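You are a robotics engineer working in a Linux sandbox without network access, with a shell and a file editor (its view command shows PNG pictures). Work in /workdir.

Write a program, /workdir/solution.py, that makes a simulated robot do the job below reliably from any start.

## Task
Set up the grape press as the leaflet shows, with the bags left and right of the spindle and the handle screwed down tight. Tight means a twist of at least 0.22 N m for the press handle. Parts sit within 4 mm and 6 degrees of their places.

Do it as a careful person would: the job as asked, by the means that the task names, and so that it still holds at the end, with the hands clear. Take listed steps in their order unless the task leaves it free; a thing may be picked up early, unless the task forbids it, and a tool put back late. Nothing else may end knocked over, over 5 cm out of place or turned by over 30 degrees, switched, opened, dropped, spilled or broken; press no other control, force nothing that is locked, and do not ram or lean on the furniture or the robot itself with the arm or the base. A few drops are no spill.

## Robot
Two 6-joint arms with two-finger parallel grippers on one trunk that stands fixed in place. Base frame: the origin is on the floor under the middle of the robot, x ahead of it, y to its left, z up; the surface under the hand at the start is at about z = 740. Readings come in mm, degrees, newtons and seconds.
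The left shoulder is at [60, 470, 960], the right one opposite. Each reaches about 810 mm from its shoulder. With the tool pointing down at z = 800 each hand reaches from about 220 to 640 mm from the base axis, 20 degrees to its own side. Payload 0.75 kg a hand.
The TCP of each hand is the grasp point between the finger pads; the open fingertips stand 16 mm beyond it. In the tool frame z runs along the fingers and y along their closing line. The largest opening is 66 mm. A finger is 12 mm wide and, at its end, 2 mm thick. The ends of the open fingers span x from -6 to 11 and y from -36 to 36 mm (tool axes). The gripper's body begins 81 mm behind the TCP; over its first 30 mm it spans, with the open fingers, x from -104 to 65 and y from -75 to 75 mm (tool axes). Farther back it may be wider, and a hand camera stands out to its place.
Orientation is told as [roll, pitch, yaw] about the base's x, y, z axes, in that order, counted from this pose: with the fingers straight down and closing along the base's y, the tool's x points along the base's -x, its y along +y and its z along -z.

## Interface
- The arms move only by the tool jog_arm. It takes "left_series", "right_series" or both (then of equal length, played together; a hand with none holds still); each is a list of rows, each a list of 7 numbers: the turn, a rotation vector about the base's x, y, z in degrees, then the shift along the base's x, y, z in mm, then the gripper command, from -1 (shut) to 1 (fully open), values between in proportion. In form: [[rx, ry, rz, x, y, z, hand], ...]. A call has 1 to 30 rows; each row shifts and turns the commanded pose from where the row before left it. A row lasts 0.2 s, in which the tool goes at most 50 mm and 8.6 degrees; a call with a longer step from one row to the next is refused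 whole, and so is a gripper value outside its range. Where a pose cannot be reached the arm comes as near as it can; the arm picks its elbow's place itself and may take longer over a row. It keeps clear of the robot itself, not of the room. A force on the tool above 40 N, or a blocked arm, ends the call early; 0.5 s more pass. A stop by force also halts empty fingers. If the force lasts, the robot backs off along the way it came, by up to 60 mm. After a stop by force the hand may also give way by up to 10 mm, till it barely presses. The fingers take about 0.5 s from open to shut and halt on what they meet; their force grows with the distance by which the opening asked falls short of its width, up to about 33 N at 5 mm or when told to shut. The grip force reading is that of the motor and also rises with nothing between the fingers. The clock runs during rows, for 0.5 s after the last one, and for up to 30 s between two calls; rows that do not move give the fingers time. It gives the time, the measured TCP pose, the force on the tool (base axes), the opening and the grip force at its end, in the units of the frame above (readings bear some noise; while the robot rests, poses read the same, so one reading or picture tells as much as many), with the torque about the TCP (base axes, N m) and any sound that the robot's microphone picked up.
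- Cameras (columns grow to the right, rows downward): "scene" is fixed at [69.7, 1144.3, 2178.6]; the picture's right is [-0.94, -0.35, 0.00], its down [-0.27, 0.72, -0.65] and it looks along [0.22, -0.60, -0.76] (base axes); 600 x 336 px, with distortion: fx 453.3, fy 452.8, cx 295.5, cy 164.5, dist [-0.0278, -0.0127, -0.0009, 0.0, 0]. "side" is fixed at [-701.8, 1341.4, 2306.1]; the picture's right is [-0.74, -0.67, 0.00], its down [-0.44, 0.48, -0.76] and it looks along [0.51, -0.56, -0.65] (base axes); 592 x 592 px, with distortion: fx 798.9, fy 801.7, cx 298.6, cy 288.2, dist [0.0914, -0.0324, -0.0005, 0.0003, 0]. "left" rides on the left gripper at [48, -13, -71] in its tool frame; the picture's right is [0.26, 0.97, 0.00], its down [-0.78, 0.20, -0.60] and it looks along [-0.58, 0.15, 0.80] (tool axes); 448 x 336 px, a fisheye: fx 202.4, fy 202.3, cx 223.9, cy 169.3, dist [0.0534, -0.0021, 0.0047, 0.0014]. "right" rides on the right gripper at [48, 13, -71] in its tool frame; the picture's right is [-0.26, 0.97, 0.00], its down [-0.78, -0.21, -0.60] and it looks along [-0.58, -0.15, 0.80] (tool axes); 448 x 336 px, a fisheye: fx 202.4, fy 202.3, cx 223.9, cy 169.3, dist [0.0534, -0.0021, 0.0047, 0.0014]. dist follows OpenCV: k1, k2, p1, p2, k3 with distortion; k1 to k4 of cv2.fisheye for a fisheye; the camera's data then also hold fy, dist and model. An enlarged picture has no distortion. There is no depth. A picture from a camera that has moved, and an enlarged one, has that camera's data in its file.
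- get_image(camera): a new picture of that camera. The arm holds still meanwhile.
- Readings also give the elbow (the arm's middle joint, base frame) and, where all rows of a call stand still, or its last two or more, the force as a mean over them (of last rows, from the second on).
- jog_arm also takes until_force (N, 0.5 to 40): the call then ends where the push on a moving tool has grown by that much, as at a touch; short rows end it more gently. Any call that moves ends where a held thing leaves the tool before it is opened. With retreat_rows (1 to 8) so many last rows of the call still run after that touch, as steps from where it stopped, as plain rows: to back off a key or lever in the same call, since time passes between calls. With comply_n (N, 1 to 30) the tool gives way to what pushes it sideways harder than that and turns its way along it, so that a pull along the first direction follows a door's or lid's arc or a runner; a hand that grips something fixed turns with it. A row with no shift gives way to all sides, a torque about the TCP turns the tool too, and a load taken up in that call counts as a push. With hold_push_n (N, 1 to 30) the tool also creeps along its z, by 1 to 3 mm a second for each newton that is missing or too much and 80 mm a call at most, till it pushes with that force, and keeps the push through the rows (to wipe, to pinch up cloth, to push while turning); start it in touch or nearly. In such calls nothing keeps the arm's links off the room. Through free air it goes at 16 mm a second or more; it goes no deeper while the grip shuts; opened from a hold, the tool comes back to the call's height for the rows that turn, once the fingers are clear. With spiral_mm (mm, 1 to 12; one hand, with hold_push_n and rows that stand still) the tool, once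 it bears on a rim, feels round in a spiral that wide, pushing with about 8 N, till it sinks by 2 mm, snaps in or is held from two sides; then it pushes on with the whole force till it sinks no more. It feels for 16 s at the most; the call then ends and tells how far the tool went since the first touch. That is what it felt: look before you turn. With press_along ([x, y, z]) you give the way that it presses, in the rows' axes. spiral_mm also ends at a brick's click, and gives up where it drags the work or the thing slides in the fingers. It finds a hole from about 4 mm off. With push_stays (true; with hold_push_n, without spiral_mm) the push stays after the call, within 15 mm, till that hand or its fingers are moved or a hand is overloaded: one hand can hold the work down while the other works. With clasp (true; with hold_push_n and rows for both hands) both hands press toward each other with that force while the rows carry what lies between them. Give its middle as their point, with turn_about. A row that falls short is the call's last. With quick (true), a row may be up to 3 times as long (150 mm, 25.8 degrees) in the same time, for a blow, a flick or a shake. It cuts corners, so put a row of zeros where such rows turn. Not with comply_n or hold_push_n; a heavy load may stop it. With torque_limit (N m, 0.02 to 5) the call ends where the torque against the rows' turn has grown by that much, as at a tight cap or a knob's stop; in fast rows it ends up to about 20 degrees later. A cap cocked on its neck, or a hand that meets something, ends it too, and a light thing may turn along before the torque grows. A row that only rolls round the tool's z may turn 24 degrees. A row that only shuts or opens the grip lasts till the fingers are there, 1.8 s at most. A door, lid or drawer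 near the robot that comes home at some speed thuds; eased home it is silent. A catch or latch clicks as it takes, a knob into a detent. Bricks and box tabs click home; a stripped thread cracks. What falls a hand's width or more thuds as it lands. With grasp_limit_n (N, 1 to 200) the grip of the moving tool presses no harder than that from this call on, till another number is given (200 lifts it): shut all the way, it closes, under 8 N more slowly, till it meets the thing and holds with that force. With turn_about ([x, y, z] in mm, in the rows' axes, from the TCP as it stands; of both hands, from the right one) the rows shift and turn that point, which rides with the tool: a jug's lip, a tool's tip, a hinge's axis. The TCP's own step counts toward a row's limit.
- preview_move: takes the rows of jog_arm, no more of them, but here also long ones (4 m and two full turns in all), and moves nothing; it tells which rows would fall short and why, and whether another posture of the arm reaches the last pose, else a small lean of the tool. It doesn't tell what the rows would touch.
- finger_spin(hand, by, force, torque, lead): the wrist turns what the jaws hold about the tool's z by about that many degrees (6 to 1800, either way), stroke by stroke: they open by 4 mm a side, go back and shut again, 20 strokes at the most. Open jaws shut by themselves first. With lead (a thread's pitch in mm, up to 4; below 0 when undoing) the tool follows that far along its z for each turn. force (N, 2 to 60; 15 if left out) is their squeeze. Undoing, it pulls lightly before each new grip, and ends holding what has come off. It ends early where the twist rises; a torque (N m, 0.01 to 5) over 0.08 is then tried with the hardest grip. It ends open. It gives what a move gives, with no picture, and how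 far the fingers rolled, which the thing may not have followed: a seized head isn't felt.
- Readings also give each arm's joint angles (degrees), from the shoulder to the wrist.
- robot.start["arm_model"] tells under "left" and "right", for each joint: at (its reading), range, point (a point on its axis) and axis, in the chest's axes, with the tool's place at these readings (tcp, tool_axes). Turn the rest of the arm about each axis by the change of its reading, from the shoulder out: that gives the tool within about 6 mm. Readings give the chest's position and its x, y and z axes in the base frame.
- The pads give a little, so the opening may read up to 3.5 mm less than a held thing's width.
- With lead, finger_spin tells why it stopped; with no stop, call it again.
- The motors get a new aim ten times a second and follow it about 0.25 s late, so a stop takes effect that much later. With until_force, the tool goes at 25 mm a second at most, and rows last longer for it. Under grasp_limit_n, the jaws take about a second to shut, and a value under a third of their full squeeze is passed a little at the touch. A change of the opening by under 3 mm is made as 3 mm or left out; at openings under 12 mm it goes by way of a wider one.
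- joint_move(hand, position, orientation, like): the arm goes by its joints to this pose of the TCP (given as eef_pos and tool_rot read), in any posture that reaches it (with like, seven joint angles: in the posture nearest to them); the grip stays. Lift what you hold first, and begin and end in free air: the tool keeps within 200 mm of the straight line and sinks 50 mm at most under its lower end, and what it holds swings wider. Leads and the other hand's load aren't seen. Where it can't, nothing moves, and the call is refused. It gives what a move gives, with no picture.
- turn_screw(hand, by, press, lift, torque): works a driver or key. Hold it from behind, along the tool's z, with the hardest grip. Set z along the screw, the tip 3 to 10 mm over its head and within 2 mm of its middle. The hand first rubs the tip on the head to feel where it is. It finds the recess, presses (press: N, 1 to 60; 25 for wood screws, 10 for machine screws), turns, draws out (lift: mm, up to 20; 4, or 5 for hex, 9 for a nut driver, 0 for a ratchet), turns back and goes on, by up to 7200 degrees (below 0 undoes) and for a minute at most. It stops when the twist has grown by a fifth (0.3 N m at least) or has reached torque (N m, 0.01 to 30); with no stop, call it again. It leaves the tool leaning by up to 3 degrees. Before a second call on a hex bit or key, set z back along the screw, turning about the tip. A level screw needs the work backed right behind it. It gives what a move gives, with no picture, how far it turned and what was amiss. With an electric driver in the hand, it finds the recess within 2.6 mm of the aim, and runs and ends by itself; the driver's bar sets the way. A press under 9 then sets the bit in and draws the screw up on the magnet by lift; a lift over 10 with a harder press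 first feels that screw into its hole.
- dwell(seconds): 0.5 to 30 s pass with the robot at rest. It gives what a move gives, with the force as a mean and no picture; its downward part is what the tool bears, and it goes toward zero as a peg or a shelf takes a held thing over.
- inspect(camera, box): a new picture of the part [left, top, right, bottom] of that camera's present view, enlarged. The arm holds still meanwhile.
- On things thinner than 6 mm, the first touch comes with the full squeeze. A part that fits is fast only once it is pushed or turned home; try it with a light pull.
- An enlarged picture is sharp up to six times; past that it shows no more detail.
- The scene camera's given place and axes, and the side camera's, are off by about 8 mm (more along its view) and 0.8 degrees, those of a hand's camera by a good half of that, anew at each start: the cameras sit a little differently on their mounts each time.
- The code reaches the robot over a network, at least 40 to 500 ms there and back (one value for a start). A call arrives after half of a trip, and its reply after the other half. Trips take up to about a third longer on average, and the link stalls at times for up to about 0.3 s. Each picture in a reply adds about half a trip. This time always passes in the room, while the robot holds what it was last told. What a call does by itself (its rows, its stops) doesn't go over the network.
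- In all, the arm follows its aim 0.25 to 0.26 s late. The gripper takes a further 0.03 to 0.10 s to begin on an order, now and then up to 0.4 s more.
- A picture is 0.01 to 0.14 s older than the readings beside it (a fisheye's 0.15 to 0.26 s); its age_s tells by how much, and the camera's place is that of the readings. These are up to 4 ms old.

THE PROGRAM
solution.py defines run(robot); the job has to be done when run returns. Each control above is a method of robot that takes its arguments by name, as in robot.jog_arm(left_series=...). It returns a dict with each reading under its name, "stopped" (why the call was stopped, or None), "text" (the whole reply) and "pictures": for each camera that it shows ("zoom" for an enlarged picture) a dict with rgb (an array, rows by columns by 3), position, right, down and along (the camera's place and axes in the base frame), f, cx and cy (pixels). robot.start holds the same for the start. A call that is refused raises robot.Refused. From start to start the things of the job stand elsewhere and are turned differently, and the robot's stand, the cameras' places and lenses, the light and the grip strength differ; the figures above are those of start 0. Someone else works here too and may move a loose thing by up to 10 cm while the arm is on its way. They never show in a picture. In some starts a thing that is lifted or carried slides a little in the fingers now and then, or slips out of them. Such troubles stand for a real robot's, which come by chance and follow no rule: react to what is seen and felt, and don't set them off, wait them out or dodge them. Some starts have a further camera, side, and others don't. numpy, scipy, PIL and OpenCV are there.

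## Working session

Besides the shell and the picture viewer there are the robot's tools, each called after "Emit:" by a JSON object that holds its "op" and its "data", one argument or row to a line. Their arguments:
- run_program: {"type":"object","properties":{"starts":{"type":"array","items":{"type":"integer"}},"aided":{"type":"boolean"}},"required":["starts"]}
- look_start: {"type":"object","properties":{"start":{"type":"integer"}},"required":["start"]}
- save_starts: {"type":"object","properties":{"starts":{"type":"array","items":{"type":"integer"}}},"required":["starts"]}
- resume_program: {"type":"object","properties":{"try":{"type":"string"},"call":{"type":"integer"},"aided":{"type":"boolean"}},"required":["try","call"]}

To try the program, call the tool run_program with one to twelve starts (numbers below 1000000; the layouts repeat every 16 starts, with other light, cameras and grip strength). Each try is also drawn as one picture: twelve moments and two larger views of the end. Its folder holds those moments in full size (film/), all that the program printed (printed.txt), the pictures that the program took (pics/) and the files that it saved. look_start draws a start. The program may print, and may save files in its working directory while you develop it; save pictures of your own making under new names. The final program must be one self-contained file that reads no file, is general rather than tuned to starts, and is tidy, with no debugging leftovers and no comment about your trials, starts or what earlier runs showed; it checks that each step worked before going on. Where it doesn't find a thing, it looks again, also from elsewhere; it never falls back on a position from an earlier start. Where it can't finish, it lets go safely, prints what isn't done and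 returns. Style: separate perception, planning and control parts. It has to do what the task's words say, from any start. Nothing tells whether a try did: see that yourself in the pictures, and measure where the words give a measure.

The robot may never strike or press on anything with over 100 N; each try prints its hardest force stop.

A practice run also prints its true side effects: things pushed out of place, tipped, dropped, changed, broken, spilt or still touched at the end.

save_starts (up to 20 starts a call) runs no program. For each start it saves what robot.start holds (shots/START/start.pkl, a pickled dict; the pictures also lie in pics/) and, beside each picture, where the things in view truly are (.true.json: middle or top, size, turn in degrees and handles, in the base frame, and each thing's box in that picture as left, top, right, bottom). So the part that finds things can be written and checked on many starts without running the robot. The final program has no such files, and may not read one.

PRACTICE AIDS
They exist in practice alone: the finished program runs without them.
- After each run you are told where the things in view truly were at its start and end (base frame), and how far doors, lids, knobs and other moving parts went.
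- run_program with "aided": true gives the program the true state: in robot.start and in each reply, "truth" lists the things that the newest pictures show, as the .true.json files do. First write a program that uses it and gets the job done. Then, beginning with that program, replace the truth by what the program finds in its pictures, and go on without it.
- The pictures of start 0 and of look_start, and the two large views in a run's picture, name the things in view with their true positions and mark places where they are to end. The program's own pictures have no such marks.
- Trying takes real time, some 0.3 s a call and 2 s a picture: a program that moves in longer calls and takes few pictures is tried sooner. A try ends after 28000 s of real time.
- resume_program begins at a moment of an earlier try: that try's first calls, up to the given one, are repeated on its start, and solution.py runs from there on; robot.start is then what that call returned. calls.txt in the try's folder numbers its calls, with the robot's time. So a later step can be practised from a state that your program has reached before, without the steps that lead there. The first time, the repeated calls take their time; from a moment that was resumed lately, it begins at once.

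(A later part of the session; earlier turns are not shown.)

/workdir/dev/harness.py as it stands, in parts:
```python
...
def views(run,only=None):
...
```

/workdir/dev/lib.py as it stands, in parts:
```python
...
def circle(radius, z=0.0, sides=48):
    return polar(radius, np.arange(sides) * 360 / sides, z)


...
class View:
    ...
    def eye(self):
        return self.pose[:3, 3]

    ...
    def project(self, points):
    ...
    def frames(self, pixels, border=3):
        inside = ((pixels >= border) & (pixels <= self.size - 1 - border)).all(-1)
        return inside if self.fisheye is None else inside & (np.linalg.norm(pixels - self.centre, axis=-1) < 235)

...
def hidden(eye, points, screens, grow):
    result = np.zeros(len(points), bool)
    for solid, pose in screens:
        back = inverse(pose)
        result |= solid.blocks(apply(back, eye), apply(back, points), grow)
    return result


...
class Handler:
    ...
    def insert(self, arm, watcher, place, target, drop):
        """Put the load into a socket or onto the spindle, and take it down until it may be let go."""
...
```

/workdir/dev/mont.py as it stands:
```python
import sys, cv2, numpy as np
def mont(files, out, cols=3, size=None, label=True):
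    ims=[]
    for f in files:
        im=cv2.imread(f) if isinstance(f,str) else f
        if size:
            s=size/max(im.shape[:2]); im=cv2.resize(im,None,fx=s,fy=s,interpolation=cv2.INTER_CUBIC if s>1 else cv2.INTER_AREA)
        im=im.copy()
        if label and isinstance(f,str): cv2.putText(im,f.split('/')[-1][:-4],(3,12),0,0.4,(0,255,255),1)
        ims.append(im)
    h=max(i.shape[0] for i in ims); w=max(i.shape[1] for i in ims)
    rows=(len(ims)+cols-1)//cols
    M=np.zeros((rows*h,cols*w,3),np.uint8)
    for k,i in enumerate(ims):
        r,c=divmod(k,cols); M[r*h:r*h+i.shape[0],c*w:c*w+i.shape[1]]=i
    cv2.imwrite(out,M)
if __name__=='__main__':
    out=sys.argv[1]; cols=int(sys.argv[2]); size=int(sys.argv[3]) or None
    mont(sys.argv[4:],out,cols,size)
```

Emit:
{"op": "run_program", "data": {
  "starts": [112,113,114,115,116,118,119,120,121,122,124,125],
  "aided": true
}}

```text
start 112: the program ran to its end; ended at 559 s after 413 calls; force stops 0; side effects: none; picture: runs/041_start112/film.png
truly, at the start (base frame, mm): oak stave middle [365.0, 394.0, 803.0], turned -98.0 degrees; oak stave middle [359.0, 350.0, 803.0], turned -98.0 degrees; oak stave middle [353.0, 307.0, 803.0], turned -98.0 degrees; oak stave middle [346.0, 263.0, 803.0], turned -98.0 degrees; oak stave middle [444.0, 383.0, 803.0], turned -98.0 degrees; oak stave middle [438.0, 339.0, 803.0], turned -98.0 degrees; oak stave middle [432.0, 295.0, 803.0], turned -98.0 degrees; oak stave middle [426.0, 252.0, 803.0], turned -98.0 degrees; iron hoop middle [693.0, -330.0, 751.0], turned 89.0 degrees; grape bag middle [441.0, -168.0, 775.0], turned -67.0 degrees; grape bag middle [603.0, -175.0, 775.0], turned 83.0 degrees; pressing board middle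 [421.0, -392.0, 755.0], turned -180.0 degrees; spacer block middle [649.0, 244.0, 752.0], turned 40.0 degrees; spacer block middle [545.0, 233.0, 752.0], turned -142.0 degrees; thrust washer middle [612.0, 401.0, 744.0], turned -2.0 degrees; press handle middle [329.0, -53.0, 753.0], turned -107.0 degrees
truly, at the end (base frame, mm): oak stave middle [365.0, 394.0, 803.0], turned -98.0 degrees; oak stave middle [359.0, 350.0, 803.0], turned -98.0 degrees; oak stave middle [352.0, 307.0, 803.0], turned -98.0 degrees; oak stave middle [336.0, 264.0, 807.0], turned -98.0 degrees; oak stave middle [444.0, 383.0, 803.0], turned -98.0 degrees; oak stave middle [438.0, 339.0, 803.0], turned -98.0 degrees; oak stave middle [432.0, 295.0, 803.0], turned -98.0 degrees; oak stave middle [403.0, 255.0, 803.0], turned -98.0 degrees; iron hoop middle [693.0, -330.0, 751.0], turned 89.0 degrees; grape bag middle [438.0, -172.0, 775.0], turned -68.0 degrees; grape bag middle [603.0, -175.0, 775.0], turned 83.0 degrees; pressing board middle [421.0, -392.0, 755.0], turned -180.0 degrees; spacer block middle [649.0, 244.0, 752.0], turned 40.0 degrees; spacer block middle [545.0, 233.0, 752.0], turned -142.0 degrees; thrust washer middle [612.0, 401.0, 744.0], turned -2.0 degrees; press handle middle [372.0, 78.0, 753.0], turned -106.0 degrees
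wall 670 cpu 40 MB 294 {'jog_arm': (162, 351), 'joint_move': (10, 6), 'preview_move': (78, 42), 'dwell': (86, 93), 'get_image': (40, 62), 'inspect': (37, 62)}

start 113: the program ran to its end; ended at 487 s after 349 calls; force stops 0; side effects: none; picture: runs/041_start113/film.png
truly, at the start (base frame, mm): oak stave middle [392.0, 286.0, 803.0], turned -92.0 degrees; oak stave middle [390.0, 242.0, 803.0], turned -92.0 degrees; oak stave middle [389.0, 198.0, 803.0], turned -92.0 degrees; oak stave middle [387.0, 154.0, 803.0], turned -92.0 degrees; oak stave middle [471.0, 283.0, 803.0], turned -92.0 degrees; oak stave middle [470.0, 239.0, 803.0], turned -92.0 degrees; oak stave middle [469.0, 195.0, 803.0], turned -92.0 degrees; oak stave middle [467.0, 151.0, 803.0], turned -92.0 degrees; iron hoop middle [725.0, -402.0, 751.0], turned 172.0 degrees; grape bag middle [354.0, -190.0, 775.0], turned -178.0 degrees; grape bag middle [598.0, -249.0, 775.0], turned 102.0 degrees; pressing board middle [514.0, -387.0, 755.0], turned 119.0 degrees; spacer block middle [637.0, 177.0, 752.0], turned 138.0 degrees; spacer block middle [600.0, 324.0, 752.0], turned -142.0 degrees; thrust washer middle [403.0, 398.0, 744.0], turned 90.0 degrees; press handle middle [368.0, 7.0, 753.0], turned -105.0 degrees
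truly, at the end (base frame, mm): oak stave middle [391.0, 286.0, 803.0], turned -92.0 degrees; oak stave middle [390.0, 242.0, 803.0], turned -92.0 degrees; oak stave middle [389.0, 198.0, 803.0], turned -92.0 degrees; oak stave middle [422.0, 88.0, 745.0], turned -63.0 degrees; oak stave middle [471.0, 283.0, 803.0], turned -92.0 degrees; oak stave middle [470.0, 239.0, 803.0], turned -92.0 degrees; oak stave middle [557.0, 154.0, 745.0], turned -44.0 degrees; oak stave middle [486.0, 58.0, 751.0], turned 145.0 degrees; iron hoop middle [725.0, -402.0, 751.0], turned 172.0 degrees; grape bag middle [350.0, -192.0, 775.0], turned -178.0 degrees; grape bag middle [598.0, -249.0, 775.0], turned 102.0 degrees; pressing board middle [514.0, -387.0, 755.0], turned 119.0 degrees; spacer block middle [637.0, 177.0, 752.0], turned 138.0 degrees; spacer block middle [600.0, 324.0, 752.0], turned -142.0 degrees; thrust washer middle [403.0, 398.0, 744.0], turned 90.0 degrees; press handle middle [373.0, -62.0, 753.0], turned -114.0 degrees
wall 563 cpu 34 MB 301 {'jog_arm': (133, 293), 'joint_move': (11, 9), 'preview_move': (65, 35), 'dwell': (75, 79), 'get_image': (30, 42), 'inspect': (35, 56)}

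start 114: the program ran to its end; ended at 567 s after 414 calls; force stops 0; side effects: none; picture: runs/041_start114/film.png
truly, at the start (base frame, mm): oak stave middle [365.0, 275.0, 803.0], turned -98.0 degrees; oak stave middle [359.0, 232.0, 803.0], turned -98.0 degrees; oak stave middle [353.0, 188.0, 803.0], turned -98.0 degrees; oak stave middle [348.0, 144.0, 803.0], turned -98.0 degrees; oak stave middle [445.0, 264.0, 803.0], turned -98.0 degrees; oak stave middle [439.0, 221.0, 803.0], turned -98.0 degrees; oak stave middle [433.0, 177.0, 803.0], turned -98.0 degrees; oak stave middle [427.0, 134.0, 803.0], turned -98.0 degrees; iron hoop middle [657.0, -430.0, 751.0], turned 70.0 degrees; grape bag middle [418.0, -217.0, 775.0], turned 78.0 degrees; grape bag middle [612.0, -249.0, 775.0], turned -57.0 degrees; pressing board middle [424.0, -408.0, 755.0], turned 94.0 degrees; spacer block middle [574.0, 308.0, 752.0], turned -57.0 degrees; spacer block middle [614.0, 202.0, 752.0], turned -167.0 degrees; thrust washer middle [689.0, 348.0, 744.0], turned -7.0 degrees; press handle middle [318.0, -135.0, 753.0], turned -93.0 degrees
truly, at the end (base frame, mm): oak stave middle [365.0, 275.0, 803.0], turned -98.0 degrees; oak stave middle [377.0, 228.0, 810.0], turned -99.0 degrees; oak stave middle [353.0, 188.0, 803.0], turned -98.0 degrees; oak stave middle [329.0, 53.0, 745.0], turned 67.0 degrees; oak stave middle [445.0, 264.0, 803.0], turned -98.0 degrees; oak stave middle [439.0, 221.0, 804.0], turned -98.0 degrees; oak stave middle [433.0, 177.0, 803.0], turned -98.0 degrees; oak stave middle [426.0, 128.0, 803.0], turned -98.0 degrees; iron hoop middle [657.0, -430.0, 751.0], turned 70.0 degrees; grape bag middle [415.0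, -218.0, 775.0], turned 77.0 degrees; grape bag middle [606.0, -253.0, 775.0], turned -57.0 degrees; pressing board middle [424.0, -408.0, 755.0], turned 94.0 degrees; spacer block middle [574.0, 308.0, 752.0], turned -57.0 degrees; spacer block middle [614.0, 202.0, 752.0], turned -167.0 degrees; thrust washer middle [689.0, 348.0, 744.0], turned -7.0 degrees; press handle middle [357.0, -74.0, 753.0], turned 92.0 degrees
wall 658 cpu 36 MB 297 {'jog_arm': (176, 363), 'joint_move': (13, 8), 'preview_move': (71, 36), 'dwell': (83, 85), 'get_image': (33, 48), 'inspect': (38, 60)}

start 115: the program ran to its end; ended at 681 s after 431 calls; force stops 0; side effects: none; picture: runs/041_start115/film.png
truly, at the start (base frame, mm): oak stave middle [449.0, 324.0, 803.0], turned -110.0 degrees; oak stave middle [434.0, 283.0, 803.0], turned -110.0 degrees; oak stave middle [419.0, 242.0, 803.0], turned -110.0 degrees; oak stave middle [404.0, 200.0, 803.0], turned -110.0 degrees; oak stave middle [524.0, 297.0, 803.0], turned -110.0 degrees; oak stave middle [509.0, 256.0, 803.0], turned -110.0 degrees; oak stave middle [495.0, 215.0, 803.0], turned -110.0 degrees; oak stave middle [480.0, 173.0, 803.0], turned -110.0 degrees; iron hoop middle [613.0, -365.0, 751.0], turned 67.0 degrees; grape bag middle [407.0, -260.0, 775.0], turned 139.0 degrees; grape bag middle [617.0, -200.0, 775.0], turned -102.0 degrees; pressing board middle [419.0, -460.0, 755.0], turned 103.0 degrees; spacer block middle [636.0, 239.0, 752.0], turned -120.0 degrees; spacer block middle [426.0, 465.0, 752.0], turned -48.0 degrees; thrust washer middle [645.0, 379.0, 744.0], turned 27.0 degrees; press handle middle [375.0, -54.0, 753.0], turned 84.0 degrees
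truly, at the end (base frame, mm): oak stave middle [449.0, 326.0, 803.0], turned -110.0 degrees; oak stave middle [434.0, 283.0, 803.0], turned -110.0 degrees; oak stave middle [419.0, 242.0, 803.0], turned -110.0 degrees; oak stave middle [394.0, 162.0, 767.0], turned 70.0 degrees; oak stave middle [524.0, 297.0, 803.0], turned -110.0 degrees; oak stave middle [509.0, 256.0, 803.0], turned -110.0 degrees; oak stave middle [495.0, 215.0, 803.0], turned -110.0 degrees; oak stave middle [480.0, 174.0, 803.0], turned -110.0 degrees; iron hoop middle [613.0, -365.0, 751.0], turned 67.0 degrees; grape bag middle [407.0, -260.0, 775.0], turned 139.0 degrees; grape bag middle [613.0, -201.0, 775.0], turned -103.0 degrees; pressing board middle [419.0, -460.0, 755.0], turned 103.0 degrees; spacer block middle [636.0, 239.0, 752.0], turned -120.0 degrees; spacer block middle [426.0, 465.0, 752.0], turned -48.0 degrees; thrust washer middle [645.0, 379.0, 744.0], turned 27.0 degrees; press handle middle [435.0, 9.0, 753.0], turned 87.0 degrees
wall 761 cpu 41 MB 295 {'jog_arm': (166, 387), 'joint_move': (11, 10), 'preview_move': (83, 58), 'dwell': (90, 113), 'get_image': (43, 65), 'inspect': (38, 65)}

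start 116: the program ran to its end; ended at 620 s after 434 calls; force stops 0; side effects: gp stave4 on the floor; picture: runs/041_start116/film.png
truly, at the start (base frame, mm): oak stave middle [431.0, 292.0, 803.0], turned -105.0 degrees; oak stave middle [419.0, 249.0, 803.0], turned -105.0 degrees; oak stave middle [408.0, 207.0, 803.0], turned -105.0 degrees; oak stave middle [396.0, 164.0, 803.0], turned -105.0 degrees; oak stave middle [508.0, 271.0, 803.0], turned -105.0 degrees; oak stave middle [496.0, 229.0, 803.0], turned -105.0 degrees; oak stave middle [485.0, 186.0, 803.0], turned -105.0 degrees; oak stave middle [474.0, 144.0, 803.0], turned -105.0 degrees; iron hoop middle [596.0, -409.0, 751.0], turned 67.0 degrees; grape bag middle [417.0, -245.0, 775.0], turned -115.0 degrees; grape bag middle [578.0, -196.0, 775.0], turned -91.0 degrees; pressing board middle [393.0, -379.0, 755.0], turned 92.0 degrees; spacer block middle [610.0, 167.0, 752.0], turned 66.0 degrees; spacer block middle [384.0, 383.0, 752.0], turned -34.0 degrees; thrust washer middle [661.0, 400.0, 744.0], turned 94.0 degrees; press handle middle [364.0, 4.0, 753.0], turned -79.0 degrees
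truly, at the end (base frame, mm): oak stave middle [430.0, 292.0, 803.0], turned -105.0 degrees; oak stave middle [419.0, 253.0, 804.0], turned -105.0 degrees; oak stave middle [450.0, 193.0, 803.0], turned -91.0 degrees; oak stave middle [-6.0, 500.0, 5.0], turned 130.0 degrees; oak stave middle [508.0, 271.0, 803.0], turned -105.0 degrees; oak stave middle [496.0, 229.0, 803.0], turned -105.0 degrees; oak stave middle [494.0, 184.0, 806.0], turned -105.0 degrees; oak stave middle [472.0, 138.0, 804.0], turned -105.0 degrees; iron hoop middle [596.0, -409.0, 751.0], turned 67.0 degrees; grape bag middle [416.0, -245.0, 775.0], turned -115.0 degrees; grape bag middle [574.0, -197.0, 775.0], turned -93.0 degrees; pressing board middle [393.0, -379.0, 755.0], turned 92.0 degrees; spacer block middle [610.0, 167.0, 752.0], turned 66.0 degrees; spacer block middle [384.0, 383.0, 752.0], turned -34.0 degrees; thrust washer middle [661.0, 400.0, 744.0], turned 94.0 degrees; press handle middle [421.0, -21.0, 753.0], turned -80.0 degrees
wall 704 cpu 40 MB 292 {'jog_arm': (164, 371), 'joint_move': (11, 8), 'preview_move': (84, 51), 'dwell': (93, 105), 'get_image': (43, 63), 'inspect': (39, 59)}

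start 118: the program ran to its end; ended at 579 s after 428 calls; force stops 0; side effects: none; picture: runs/041_start118/film.png
truly, at the start (base frame, mm): oak stave middle [399.0, 322.0, 803.0], turned -74.0 degrees; oak stave middle [411.0, 280.0, 803.0], turned -74.0 degrees; oak stave middle [423.0, 238.0, 803.0], turned -74.0 degrees; oak stave middle [436.0, 195.0, 803.0], turned -74.0 degrees; oak stave middle [476.0, 344.0, 803.0], turned -74.0 degrees; oak stave middle [488.0, 302.0, 803.0], turned -74.0 degrees; oak stave middle [500.0, 260.0, 803.0], turned -74.0 degrees; oak stave middle [512.0, 217.0, 803.0], turned -74.0 degrees; iron hoop middle [696.0, -322.0, 751.0], turned -169.0 degrees; grape bag middle [526.0, -248.0, 775.0], turned -157.0 degrees; grape bag middle [637.0, -156.0, 775.0], turned 91.0 degrees; pressing board middle [482.0, -430.0, 755.0], turned -108.0 degrees; spacer block middle [541.0, 442.0, 752.0], turned -177.0 degrees; spacer block middle [759.0, 335.0, 752.0], turned -153.0 degrees; thrust washer middle [657.0, 191.0, 744.0], turned -31.0 degrees; press handle middle [382.0, -64.0, 753.0], turned -100.0 degrees
truly, at the end (base frame, mm): oak stave middle [399.0, 322.0, 803.0], turned -74.0 degrees; oak stave middle [411.0, 280.0, 803.0], turned -74.0 degrees; oak stave middle [424.0, 238.0, 803.0], turned -74.0 degrees; oak stave middle [435.0, 189.0, 804.0], turned -74.0 degrees; oak stave middle [476.0, 344.0, 803.0], turned -74.0 degrees; oak stave middle [488.0, 302.0, 803.0], turned -74.0 degrees; oak stave middle [468.0, 220.0, 817.0], turned -120.0 degrees; oak stave middle [513.0, 218.0, 803.0], turned -72.0 degrees; iron hoop middle [696.0, -322.0, 751.0], turned -169.0 degrees; grape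 bag middle [550.0, -276.0, 775.0], turned -170.0 degrees; grape bag middle [637.0, -156.0, 775.0], turned 91.0 degrees; pressing board middle [482.0, -430.0, 755.0], turned -108.0 degrees; spacer block middle [541.0, 442.0, 752.0], turned -177.0 degrees; spacer block middle [759.0, 335.0, 752.0], turned -153.0 degrees; thrust washer middle [657.0, 191.0, 744.0], turned -31.0 degrees; press handle middle [438.0, 37.0, 753.0], turned -98.0 degrees
wall 629 cpu 40 MB 296 {'jog_arm': (163, 335), 'joint_move': (11, 8), 'preview_move': (83, 38), 'dwell': (90, 85), 'get_image': (43, 61), 'inspect': (38, 55)}

start 119: the program ran to its end; ended at 752 s after 439 calls; force stops 0; side effects: none; picture: runs/041_start119/film.png
truly, at the start (base frame, mm): oak stave middle [421.0, 269.0, 803.0], turned -88.0 degrees; oak stave middle [423.0, 225.0, 803.0], turned -88.0 degrees; oak stave middle [424.0, 181.0, 803.0], turned -88.0 degrees; oak stave middle [425.0, 137.0, 803.0], turned -88.0 degrees; oak stave middle [501.0, 272.0, 803.0], turned -88.0 degrees; oak stave middle [503.0, 228.0, 803.0], turned -88.0 degrees; oak stave middle [504.0, 184.0, 803.0], turned -88.0 degrees; oak stave middle [505.0, 140.0, 803.0], turned -88.0 degrees; iron hoop middle [682.0, -533.0, 751.0], turned 8.0 degrees; grape bag middle [494.0, -293.0, 775.0], turned -168.0 degrees; grape bag middle [654.0, -280.0, 775.0], turned -63.0 degrees; pressing board middle [464.0, -514.0, 755.0], turned -111.0 degrees; spacer block middle [599.0, 67.0, 752.0], turned 81.0 degrees; spacer block middle [625.0, 176.0, 752.0], turned 4.0 degrees; thrust washer middle [371.0, 65.0, 744.0], turned 22.0 degrees; press handle middle [384.0, -218.0, 753.0], turned -79.0 degrees
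truly, at the end (base frame, mm): oak stave middle [421.0, 269.0, 803.0], turned -88.0 degrees; oak stave middle [423.0, 225.0, 803.0], turned -88.0 degrees; oak stave middle [424.0, 181.0, 803.0], turned -88.0 degrees; oak stave middle [449.0, 139.0, 804.0], turned -88.0 degrees; oak stave middle [501.0, 272.0, 803.0], turned -88.0 degrees; oak stave middle [503.0, 222.0, 803.0], turned -88.0 degrees; oak stave middle [504.0, 184.0, 803.0], turned -88.0 degrees; oak stave middle [515.0, 140.0, 806.0], turned -88.0 degrees; iron hoop middle [682.0, -533.0, 751.0], turned 8.0 degrees; grape bag middle [492.0, -295.0, 775.0], turned -168.0 degrees; grape bag middle [602.0, -339.0, 775.0], turned -61.0 degrees; pressing board middle [464.0, -514.0, 755.0], turned -111.0 degrees; spacer block middle [599.0, 67.0, 752.0], turned 81.0 degrees; spacer block middle [625.0, 176.0, 752.0], turned 4.0 degrees; thrust washer middle [371.0, 65.0, 744.0], turned 22.0 degrees; press handle middle [439.0, -79.0, 753.0], turned -77.0 degrees
wall 722 cpu 41 MB 301 {'jog_arm': (168, 366), 'joint_move': (12, 8), 'preview_move': (84, 58), 'dwell': (93, 105), 'get_image': (43, 66), 'inspect': (39, 67)}

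start 120: the program ran to its end; ended at 641 s after 401 calls; force stops 1, the hardest at 40 N; side effects: none; picture: runs/041_start120/film.png
truly, at the start (base frame, mm): oak stave middle [477.0, 205.0, 803.0], turned -91.0 degrees; oak stave middle [476.0, 161.0, 803.0], turned -91.0 degrees; oak stave middle [476.0, 117.0, 803.0], turned -91.0 degrees; oak stave middle [475.0, 73.0, 803.0], turned -91.0 degrees; oak stave middle [557.0, 204.0, 803.0], turned -91.0 degrees; oak stave middle [556.0, 160.0, 803.0], turned -91.0 degrees; oak stave middle [556.0, 116.0, 803.0], turned -91.0 degrees; oak stave middle [555.0, 72.0, 803.0], turned -91.0 degrees; iron hoop middle [630.0, -452.0, 751.0], turned -138.0 degrees; grape bag middle [349.0, -374.0, 775.0], turned 174.0 degrees; grape bag middle [508.0, -252.0, 775.0], turned -86.0 degrees; pressing board middle [398.0, -540.0, 755.0], turned -15.0 degrees; spacer block middle [690.0, 223.0, 752.0], turned -59.0 degrees; spacer block middle [592.0, 390.0, 752.0], turned -40.0 degrees; thrust washer middle [543.0, 310.0, 744.0], turned -38.0 degrees; press handle middle [320.0, -57.0, 753.0], turned -79.0 degrees
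truly, at the end (base frame, mm): oak stave middle [477.0, 205.0, 803.0], turned -91.0 degrees; oak stave middle [476.0, 154.0, 803.0], turned -91.0 degrees; oak stave middle [477.0, 116.0, 803.0], turned -90.0 degrees; oak stave middle [506.0, 74.0, 823.0], turned -90.0 degrees; oak stave middle [557.0, 204.0, 803.0], turned -91.0 degrees; oak stave middle [556.0, 160.0, 803.0], turned -91.0 degrees; oak stave middle [556.0, 116.0, 803.0], turned -91.0 degrees; oak stave middle [555.0, 72.0, 803.0], turned -90.0 degrees; iron hoop middle [630.0, -452.0, 751.0], turned -138.0 degrees; grape bag middle [349.0, -380.0, 775.0], turned 174.0 degrees; grape bag middle [507.0, -254.0, 775.0], turned -87.0 degrees; pressing board middle [398.0, -540.0, 755.0], turned -15.0 degrees; spacer block middle [690.0, 223.0, 752.0], turned -59.0 degrees; spacer block middle [592.0, 390.0, 752.0], turned -40.0 degrees; thrust washer middle [543.0, 310.0, 744.0], turned -38.0 degrees; press handle middle [381.0, -134.0, 753.0], turned 107.0 degrees
wall 649 cpu 35 MB 295 {'jog_arm': (163, 359), 'joint_move': (13, 10), 'preview_move': (71, 42), 'dwell': (83, 88), 'get_image': (33, 50), 'inspect': (38, 60)}

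start 121: the program ran to its end; ended at 615 s after 416 calls; force stops 0; side effects: gp stave4 on the floor; picture: runs/041_start121/film.png
truly, at the start (base frame, mm): oak stave middle [338.0, 201.0, 803.0], turned -91.0 degrees; oak stave middle [337.0, 157.0, 803.0], turned -91.0 degrees; oak stave middle [335.0, 113.0, 803.0], turned -91.0 degrees; oak stave middle [334.0, 69.0, 803.0], turned -91.0 degrees; oak stave middle [418.0, 199.0, 803.0], turned -91.0 degrees; oak stave middle [417.0, 155.0, 803.0], turned -91.0 degrees; oak stave middle [415.0, 111.0, 803.0], turned -91.0 degrees; oak stave middle [414.0, 67.0, 803.0], turned -91.0 degrees; iron hoop middle [612.0, -571.0, 751.0], turned -156.0 degrees; grape bag middle [433.0, -377.0, 775.0], turned 127.0 degrees; grape bag middle [545.0, -377.0, 775.0], turned -16.0 degrees; pressing board middle [406.0, -519.0, 755.0], turned -78.0 degrees; spacer block middle [625.0, 249.0, 752.0], turned 61.0 degrees; spacer block middle [400.0, 281.0, 752.0], turned -90.0 degrees; thrust washer middle [559.0, 107.0, 744.0], turned -54.0 degrees; press handle middle [311.0, -102.0, 753.0], turned 99.0 degrees
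truly, at the end (base frame, mm): oak stave middle [338.0, 201.0, 803.0], turned -91.0 degrees; oak stave middle [337.0, 157.0, 803.0], turned -91.0 degrees; oak stave middle [353.0, 121.0, 811.0], turned -91.0 degrees; oak stave middle [408.0, 264.0, 5.0], turned 40.0 degrees; oak stave middle [418.0, 199.0, 803.0], turned -91.0 degrees; oak stave middle [417.0, 155.0, 803.0], turned -91.0 degrees; oak stave middle [416.0, 117.0, 803.0], turned -91.0 degrees; oak stave middle [415.0, 61.0, 803.0], turned -91.0 degrees; iron hoop middle [612.0, -571.0, 751.0], turned -156.0 degrees; grape bag middle [430.0, -375.0, 775.0], turned 126.0 degrees; grape bag middle [540.0, -378.0, 775.0], turned -16.0 degrees; pressing board middle [406.0, -519.0, 755.0], turned -78.0 degrees; spacer block middle [625.0, 249.0, 752.0], turned 61.0 degrees; spacer block middle [400.0, 281.0, 752.0], turned -90.0 degrees; thrust washer middle [559.0, 107.0, 744.0], turned -54.0 degrees; press handle middle [363.0, -151.0, 753.0], turned -87.0 degrees
wall 722 cpu 38 MB 293 {'jog_arm': (178, 402), 'joint_move': (13, 9), 'preview_move': (71, 44), 'dwell': (83, 87), 'get_image': (33, 56), 'inspect': (38, 65)}

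start 122: the program ran to its end; ended at 508 s after 369 calls; force stops 0; side effects: none; picture: runs/041_start122/film.png
truly, at the start (base frame, mm): oak stave middle [337.0, 287.0, 803.0], turned -62.0 degrees; oak stave middle [358.0, 248.0, 803.0], turned -62.0 degrees; oak stave middle [379.0, 210.0, 803.0], turned -62.0 degrees; oak stave middle [400.0, 171.0, 803.0], turned -62.0 degrees; oak stave middle [408.0, 325.0, 803.0], turned -62.0 degrees; oak stave middle [428.0, 286.0, 803.0], turned -62.0 degrees; oak stave middle [449.0, 248.0, 803.0], turned -62.0 degrees; oak stave middle [470.0, 209.0, 803.0], turned -62.0 degrees; iron hoop middle [494.0, -509.0, 751.0], turned -179.0 degrees; grape bag middle [456.0, -218.0, 775.0], turned 72.0 degrees; grape bag middle [667.0, -276.0, 775.0], turned 126.0 degrees; pressing board middle [378.0, -346.0, 755.0], turned -75.0 degrees; spacer block middle [587.0, 283.0, 752.0], turned -136.0 degrees; spacer block middle [520.0, 419.0, 752.0], turned 175.0 degrees; thrust washer middle [564.0, 196.0, 744.0], turned 168.0 degrees; press handle middle [316.0, -40.0, 753.0], turned 57.0 degrees
truly, at the end (base frame, mm): oak stave middle [337.0, 287.0, 803.0], turned -62.0 degrees; oak stave middle [358.0, 248.0, 803.0], turned -62.0 degrees; oak stave middle [379.0, 210.0, 803.0], turned -62.0 degrees; oak stave middle [423.0, 125.0, 763.0], turned 118.0 degrees; oak stave middle [408.0, 325.0, 803.0], turned -62.0 degrees; oak stave middle [428.0, 286.0, 803.0], turned -62.0 degrees; oak stave middle [542.0, 257.0, 770.0], turned -153.0 degrees; oak stave middle [470.0, 208.0, 803.0], turned -62.0 degrees; iron hoop middle [494.0, -509.0, 751.0], turned -179.0 degrees; grape bag middle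 [442.0, -228.0, 775.0], turned 70.0 degrees; grape bag middle [667.0, -276.0, 775.0], turned 126.0 degrees; pressing board middle [378.0, -346.0, 755.0], turned -75.0 degrees; spacer block middle [587.0, 283.0, 752.0], turned -136.0 degrees; spacer block middle [520.0, 419.0, 752.0], turned 175.0 degrees; thrust washer middle [564.0, 196.0, 744.0], turned 168.0 degrees; press handle middle [354.0, -27.0, 753.0], turned -120.0 degrees
wall 609 cpu 35 MB 303 {'jog_arm': (151, 331), 'joint_move': (11, 7), 'preview_move': (65, 40), 'dwell': (76, 73), 'get_image': (30, 41), 'inspect': (36, 59)}

start 124: the program ran to its end; ended at 766 s after 469 calls; force stops 0; side effects: none; picture: runs/041_start124/film.png
truly, at the start (base frame, mm): oak stave middle [353.0, 163.0, 803.0], turned -93.0 degrees; oak stave middle [350.0, 119.0, 803.0], turned -93.0 degrees; oak stave middle [348.0, 75.0, 803.0], turned -93.0 degrees; oak stave middle [345.0, 31.0, 803.0], turned -93.0 degrees; oak stave middle [432.0, 159.0, 803.0], turned -93.0 degrees; oak stave middle [430.0, 115.0, 803.0], turned -93.0 degrees; oak stave middle [428.0, 71.0, 803.0], turned -93.0 degrees; oak stave middle [425.0, 27.0, 803.0], turned -93.0 degrees; iron hoop middle [574.0, -584.0, 751.0], turned -22.0 degrees; grape bag middle [443.0, -300.0, 775.0], turned -85.0 degrees; grape bag middle [528.0, -400.0, 775.0], turned 79.0 degrees; pressing board middle [370.0, -534.0, 755.0], turned -161.0 degrees; spacer block middle [642.0, 243.0, 752.0], turned 17.0 degrees; spacer block middle [560.0, 205.0, 752.0], turned 50.0 degrees; thrust washer middle [592.0, 92.0, 744.0], turned -56.0 degrees; press handle middle [320.0, -175.0, 753.0], turned 83.0 degrees
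truly, at the end (base frame, mm): oak stave middle [353.0, 163.0, 803.0], turned -93.0 degrees; oak stave middle [350.0, 119.0, 803.0], turned -93.0 degrees; oak stave middle [174.0, 107.0, 51.0], turned 57.0 degrees; oak stave middle [345.0, 26.0, 804.0], turned -93.0 degrees; oak stave middle [433.0, 159.0, 803.0], turned -93.0 degrees; oak stave middle [430.0, 115.0, 803.0], turned -93.0 degrees; oak stave middle [428.0, 71.0, 803.0], turned -93.0 degrees; oak stave middle [507.0, 22.0, 776.0], turned -88.0 degrees; iron hoop middle [574.0, -584.0, 751.0], turned -22.0 degrees; grape bag middle [441.0, -299.0, 775.0], turned -85.0 degrees; grape bag middle [525.0, -401.0, 775.0], turned 79.0 degrees; pressing board middle [370.0, -534.0, 755.0], turned -161.0 degrees; spacer block middle [642.0, 243.0, 752.0], turned 17.0 degrees; spacer block middle [560.0, 205.0, 752.0], turned 50.0 degrees; thrust washer middle [592.0, 92.0, 744.0], turned -56.0 degrees; press handle middle [386.0, -127.0, 753.0], turned 84.0 degrees
wall 769 cpu 42 MB 299 {'jog_arm': (187, 404), 'joint_move': (13, 11), 'preview_move': (88, 61), 'dwell': (96, 112), 'get_image': (45, 66), 'inspect': (40, 68)}

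start 125: the program ran to its end; ended at 794 s after 553 calls; force stops 0; side effects: none; picture: runs/041_start125/film.png
truly, at the start (base frame, mm): oak stave middle [334.0, 239.0, 803.0], turned -63.0 degrees; oak stave middle [354.0, 200.0, 803.0], turned -63.0 degrees; oak stave middle [374.0, 161.0, 803.0], turned -63.0 degrees; oak stave middle [394.0, 122.0, 803.0], turned -63.0 degrees; oak stave middle [405.0, 276.0, 803.0], turned -63.0 degrees; oak stave middle [425.0, 237.0, 803.0], turned -63.0 degrees; oak stave middle [445.0, 197.0, 803.0], turned -63.0 degrees; oak stave middle [465.0, 158.0, 803.0], turned -63.0 degrees; iron hoop middle [666.0, -388.0, 751.0], turned 176.0 degrees; grape bag middle [406.0, -223.0, 775.0], turned -67.0 degrees; grape bag middle [642.0, -215.0, 775.0], turned -91.0 degrees; pressing board middle [421.0, -421.0, 755.0], turned -20.0 degrees; spacer block middle [590.0, 139.0, 752.0], turned -171.0 degrees; spacer block middle [598.0, 310.0, 752.0], turned -102.0 degrees; thrust washer middle [326.0, 357.0, 744.0], turned -92.0 degrees; press handle middle [318.0, -77.0, 753.0], turned 103.0 degrees
truly, at the end (base frame, mm): oak stave middle [334.0, 239.0, 803.0], turned -63.0 degrees; oak stave middle [354.0, 200.0, 803.0], turned -63.0 degrees; oak stave middle [374.0, 161.0, 803.0], turned -63.0 degrees; oak stave middle [394.0, 122.0, 803.0], turned -63.0 degrees; oak stave middle [405.0, 276.0, 803.0], turned -63.0 degrees; oak stave middle [425.0, 237.0, 803.0], turned -63.0 degrees; oak stave middle [445.0, 197.0, 803.0], turned -63.0 degrees; oak stave middle [465.0, 158.0, 803.0], turned -63.0 degrees; iron hoop middle [666.0, -388.0, 751.0], turned 176.0 degrees; grape bag middle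 [406.0, -223.0, 775.0], turned -67.0 degrees; grape bag middle [642.0, -215.0, 775.0], turned -91.0 degrees; pressing board middle [421.0, -421.0, 755.0], turned -20.0 degrees; spacer block middle [590.0, 139.0, 752.0], turned -171.0 degrees; spacer block middle [598.0, 310.0, 752.0], turned -102.0 degrees; thrust washer middle [326.0, 357.0, 744.0], turned -92.0 degrees; press handle middle [318.0, -77.0, 753.0], turned 103.0 degrees
wall 925 cpu 176 MB 379 {'jog_arm': (157, 331), 'joint_move': (6, 4), 'preview_move': (138, 91), 'dwell': (128, 142), 'get_image': (98, 123), 'inspect': (26, 45
```

```bash
cd /workdir; for s in 112 113 114 115 116 118 119 120 121 122 124 125; do echo "== $s"; grep -E "Trouble|STOPPED|Error|SET|FOUND|CARRY|TOWED|DROP|^tow|Traceback" runs/041_start$s/log.txt | cut -c1-230 | head -30; done; tail -12 runs/041_start125/log.txt | cut -c1-200
```

```text
== 112
SET [327.8 -59.3] [([372.0, 78.0, 753.0], -106.0, 0)]
Trouble the handle is not to be found standing on the table
DROP b1 h 138 from [ 439. -173.  774.] [([438.0, -172.0, 775.0], -68.0, 0)]
DROP s0 h 52 from [428. 247. 803.] [([336.0, 264.0, 807.0], -98.0, 13), ([402.0, 255.0, 803.0], -98.0, 39)]
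Trouble the stave is not where it was
DROP s2 h 58 from [434. 290. 803.] [([336.0, 264.0, 807.0], -98.0, 12), ([432.0, 295.0, 803.0], -98.0, 0), ([403.0, 255.0, 803.0], -98.0, 38)]
== 113
Trouble the handle is not where it was
DROP b0 h 66 from [ 351. -187.  773.] [([350.0, -192.0, 775.0], -178.0, 0)]
DROP s0 h 117 from [385. 153. 804.] [([414.0, 159.0, 805.0], -91.0, 40), ([477.0, 151.0, 806.0], -92.0, 12)]
DROP s1 h 101 from [477. 151. 805.] [([422.0, 88.0, 745.0], -62.0, 90), ([486.0, 58.0, 751.0], 145.0, 90)]
DROP s2 h 160 from [466. 193. 804.] [([422.0, 88.0, 745.0], -63.0, 90), ([557.0, 154.0, 745.0], -44.0, 90), ([486.0, 58.0, 751.0], 145.0, 90)]
== 114
Trouble the right hand is held up by something
DROP b0 h 98 from [ 424. -214.  772.] [([415.0, -218.0, 775.0], 77.0, 0)]
DROP b1 h 127 from [ 616. -245.  770.] [([415.0, -218.0, 775.0], 77.0, 0), ([606.0, -253.0, 775.0], -57.0, 0)]
DROP s0 h 117 from [348. 148. 802.] [([329.0, 53.0, 745.0], 67.0, 90)]
DROP s1 h 121 from [358. 236. 801.] [([377.0, 228.0, 810.0], -99.0, 23), ([329.0, 53.0, 745.0], 67.0, 90)]
DROP s2 h 98 from [427. 137. 801.] [([377.0, 228.0, 810.0], -99.0, 23), ([329.0, 53.0, 745.0], 67.0, 90), ([426.0, 128.0, 803.0], -98.0, 8)]
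== 115
SET [372.1 -51.8] [([436.0, 9.0, 753.0], 88.0, 0)]
Trouble the handle is not to be found standing on the table
DROP b1 h 110 from [ 618. -198.  772.] [([613.0, -201.0, 775.0], -103.0, 0)]
DROP s0 h 140 from [477. 176. 802.] [([480.0, 174.0, 803.0], -110.0, 0)]
DROP s1 h 50 from [445. 327. 801.] [([449.0, 326.0, 803.0], -110.0, 0), ([480.0, 174.0, 803.0], -110.0, 0)]
DROP s2 h 63 from [402. 203. 802.] [([449.0, 326.0, 803.0], -110.0, 0), ([394.0, 162.0, 767.0], 70.0, 108), ([480.0, 174.0, 803.0], -110.0, 0)]
== 116
SET [365.8   5.5] [([421.0, -21.0, 753.0], -80.0, 0)]
Trouble the handle is not to be found standing on the table
DROP b0 h 155 from [ 417. -245.  772.] [([416.0, -245.0, 775.0], -115.0, 0)]
DROP b1 h 155 from [ 583. -196.  772.] [([416.0, -245.0, 775.0], -115.0, 0), ([574.0, -197.0, 775.0], -93.0, 0)]
DROP s0 h 106 from [402. 166. 802.] [([-6.0, 500.0, 5.0], 130.0, 90)]
DROP s1 h 116 from [414. 208. 801.] [([450.0, 193.0, 803.0], -91.0, 54), ([-6.0, 500.0, 5.0], 130.0, 90), ([472.0, 138.0, 804.0], -105.0, 8)]
Trouble the stave is not where it was
== 118
SET [382.7 -61.4] [([438.0, 37.0, 753.0], -98.0, 0)]
Trouble the handle is not to be found standing on the table
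DROP b0 h 81 from [ 527. -243.  774.] [([550.0, -276.0, 775.0], -170.0, 0)]
DROP s0 h 74 from [436. 198. 803.] [([435.0, 199.0, 804.0], -74.0, 4)]
DROP s1 h 108 from [512. 221. 803.] [([435.0, 199.0, 804.0], -74.0, 4), ([513.0, 218.0, 803.0], -72.0, 0)]
DROP s2 h 54 from [500. 262. 803.] [([435.0, 189.0, 804.0], -74.0, 8), ([468.0, 220.0, 817.0], -120.0, 31), ([513.0, 218.0, 803.0], -72.0, 0)]
== 119
SET [ 391.9 -214.6] [([439.0, -79.0, 753.0], -77.0, 0)]
Trouble the handle is not to be found standing on the table
DROP b0 h 140 from [ 502. -287.  771.] [([492.0, -295.0, 775.0], -168.0, 0)]
Trouble the bag is not where it was
DROP s0 h 66 from [432. 143. 802.] [([449.0, 139.0, 804.0], -88.0, 37)]
DROP s1 h 133 from [431. 187. 802.] [([424.0, 181.0, 803.0], -88.0, 0), ([449.0, 139.0, 804.0], -88.0, 37)]
DROP s2 h 53 from [509. 231. 802.] [([424.0, 181.0, 803.0], -88.0, 0), ([449.0, 139.0, 804.0], -88.0, 37), ([503.0, 222.0, 803.0], -88.0, 8)]
== 120
   STOPPED 200 stopped in row 2 (right hand): the force on the tool passed its limit at 40 N (the readings are from after the stop); the commanded pose is now the measured one
Trouble the right arm stopped in row 2 (right hand): the force on the tool passed its limit at 40 N (the readings are from after the stop); the commanded pose is now the measured one
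DROP b0 h 78 from [ 356. -373.  772.] [([349.0, -380.0, 775.0], 174.0, 0)]
DROP b1 h 122 from [ 517. -252.  770.] [([349.0, -380.0, 775.0], 174.0, 0), ([507.0, -254.0, 775.0], -87.0, 0)]
DROP s0 h 114 from [484.  74. 802.] [([506.0, 74.0, 823.0], -90.0, 0)]
DROP s1 h 112 from [485. 118. 801.] [([477.0, 116.0, 803.0], -90.0, 0), ([506.0, 74.0, 823.0], -90.0, 0)]
DROP s2 h 110 from [483. 161. 801.] [([476.0, 154.0, 803.0], -91.0, 8), ([477.0, 116.0, 803.0], -90.0, 0), ([506.0, 74.0, 823.0], -90.0, 0)]
== 121
Trouble the right hand is held up by something
DROP b0 h 141 from [ 540. -381.  775.] [([540.0, -378.0, 775.0], -16.0, 0)]
DROP b1 h 114 from [ 427. -380.  772.] [([430.0, -375.0, 775.0], 126.0, 0), ([540.0, -378.0, 775.0], -16.0, 0)]
DROP s0 h 115 from [333.  65. 804.] [([408.0, 264.0, 5.0], 40.0, 90)]
DROP s1 h 127 from [415.  65. 803.] [([408.0, 264.0, 5.0], 40.0, 90), ([416.0, 117.0, 803.0], -91.0, 8), ([415.0, 61.0, 803.0], -91.0, 8)]
DROP s2 h 99 from [335. 112. 802.] [([353.0, 121.0, 811.0], -91.0, 23), ([408.0, 264.0, 5.0], 40.0, 90), ([416.0, 117.0, 803.0], -91.0, 8), ([415.0, 61.0, 803.0], -91.0, 8)]
== 122
Trouble the right hand is held up by something
DROP b0 h 120 from [ 461. -216.  772.] [([442.0, -228.0, 775.0], 70.0, 0)]
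DROP s0 h 66 from [400. 173. 803.] [([423.0, 125.0, 763.0], 118.0, 109)]
DROP s1 h 143 from [470. 211. 803.] [([423.0, 125.0, 763.0], 118.0, 109), ([470.0, 208.0, 803.0], -62.0, 0)]
DROP s2 h 105 from [449. 250. 803.] [([423.0, 125.0, 763.0], 118.0, 109), ([542.0, 257.0, 770.0], -153.0, 91), ([470.0, 208.0, 803.0], -62.0, 0)]
== 124
SET [ 322.2 -175. ] [([386.0, -127.0, 753.0], 84.0, 0)]
Trouble the handle is not to be found standing on the table
DROP b0 h 144 from [ 444. -303.  771.] [([441.0, -299.0, 775.0], -85.0, 0)]
DROP b1 h 132 from [ 531. -401.  771.] [([441.0, -299.0, 775.0], -85.0, 0), ([525.0, -401.0, 775.0], 79.0, 0)]
DROP s0 h 122 from [350.  32. 802.] [([346.0, 32.0, 803.0], -93.0, 0)]
DROP s1 h 129 from [428.  26. 803.] [([346.0, 32.0, 803.0], -93.0, 0), ([507.0, 22.0, 776.0], -88.0, 106)]
DROP s2 h 70 from [350.  75. 803.] [([174.0, 107.0, 51.0], 57.0, 90), ([345.0, 26.0, 804.0], -93.0, 6), ([507.0, 22.0, 776.0], -88.0, 106)]
== 125
Trouble: not found: washer.
Trouble: not found: washer.
Trouble: not found: washer.
Traceback (most recent call last):
Trouble: not found: washer.
Traceback (most recent call last):
  File "/workdir/dev/exp.py", line 10, in session
    try: yield H.Proxy(robot)
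         ^^^^^^^^^^^^^^^^^^^^
  File "solution.py", line 41, in run
    for step in (c.wake,c.calibrate_arms,c.survey): c.persist(step)
                                                    ~~~~~~~~~^^^^^^
  File "/workdir/dev/lib.py", line 1613, in persist
    raise GiveUp(reason)
lib.GiveUp: not found: washer
wall 925 cpu 176 MB 379 {'jog_arm': (157, 331), 'joint_move': (6, 4), 'preview_move': (138, 91), 'dwell': (128, 142), 'get_image': (98, 123), 'inspect': (26, 45)}
```

```bash
cd /workdir; python3 - <<'E'
import sys; sys.path.insert(0,'/workdir/dev')
from lib import *; import harness as H
from mont import mont
V=H.views('041_start125')
W=[d for d in V if d['view'].fisheye is not None and d['hand']=='left'][-45:][:15]
p=np.array([326,357,744.])
ims=[]
for d in W:
    v=d['view']; u=v.project(p); print(d['n'],u.round(),v.eye.round(),v.frames(u),hidden(v.eye,p[None],v.screens,2))
    if v.frames(u):
        im=v.rgb[:,:,::-1].copy(); cv2.circle(im,tuple(map(int,u)),22,(0,255,0),1); ims.append(im)
mont(ims[:9],'/workdir/view/a.png',3,500)
E
```

```text
144 [235.  52.] [ 365.  365. 1142.] True [False]
148 [390.  12.] [ 532.  387. 1070.] True [False]
152 [420. 142.] [ 530.  169. 1072.] True [False]
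156 [308. 166.] [ 421.  135. 1081.] True [ True]
160 [348. 225.] [ 337.    2. 1084.] True [ True]
188 [205.  55.] [ 364.  377. 1143.] True [False]
192 [281. -58.] [ 515.  392. 1131.] False [False]
196 [ 284. -118.] [ 481.  248. 1107.] False [False]
200 [338.  37.] [ 421.  167. 1083.] True [False]
204 [ 339. -105.] [ 272.   56. 1073.] False [False]
232 [206.  56.] [ 373.  345. 1141.] True [False]
236 [46. 84.] [ 538.  334. 1073.] True [False]
240 [  75. -112.] [ 485.  208. 1051.] False [False]
244 [212. -25.] [ 297.  172. 1132.] False [False]
248 [339. -92.] [ 232.  127. 1107.] False [False]
```

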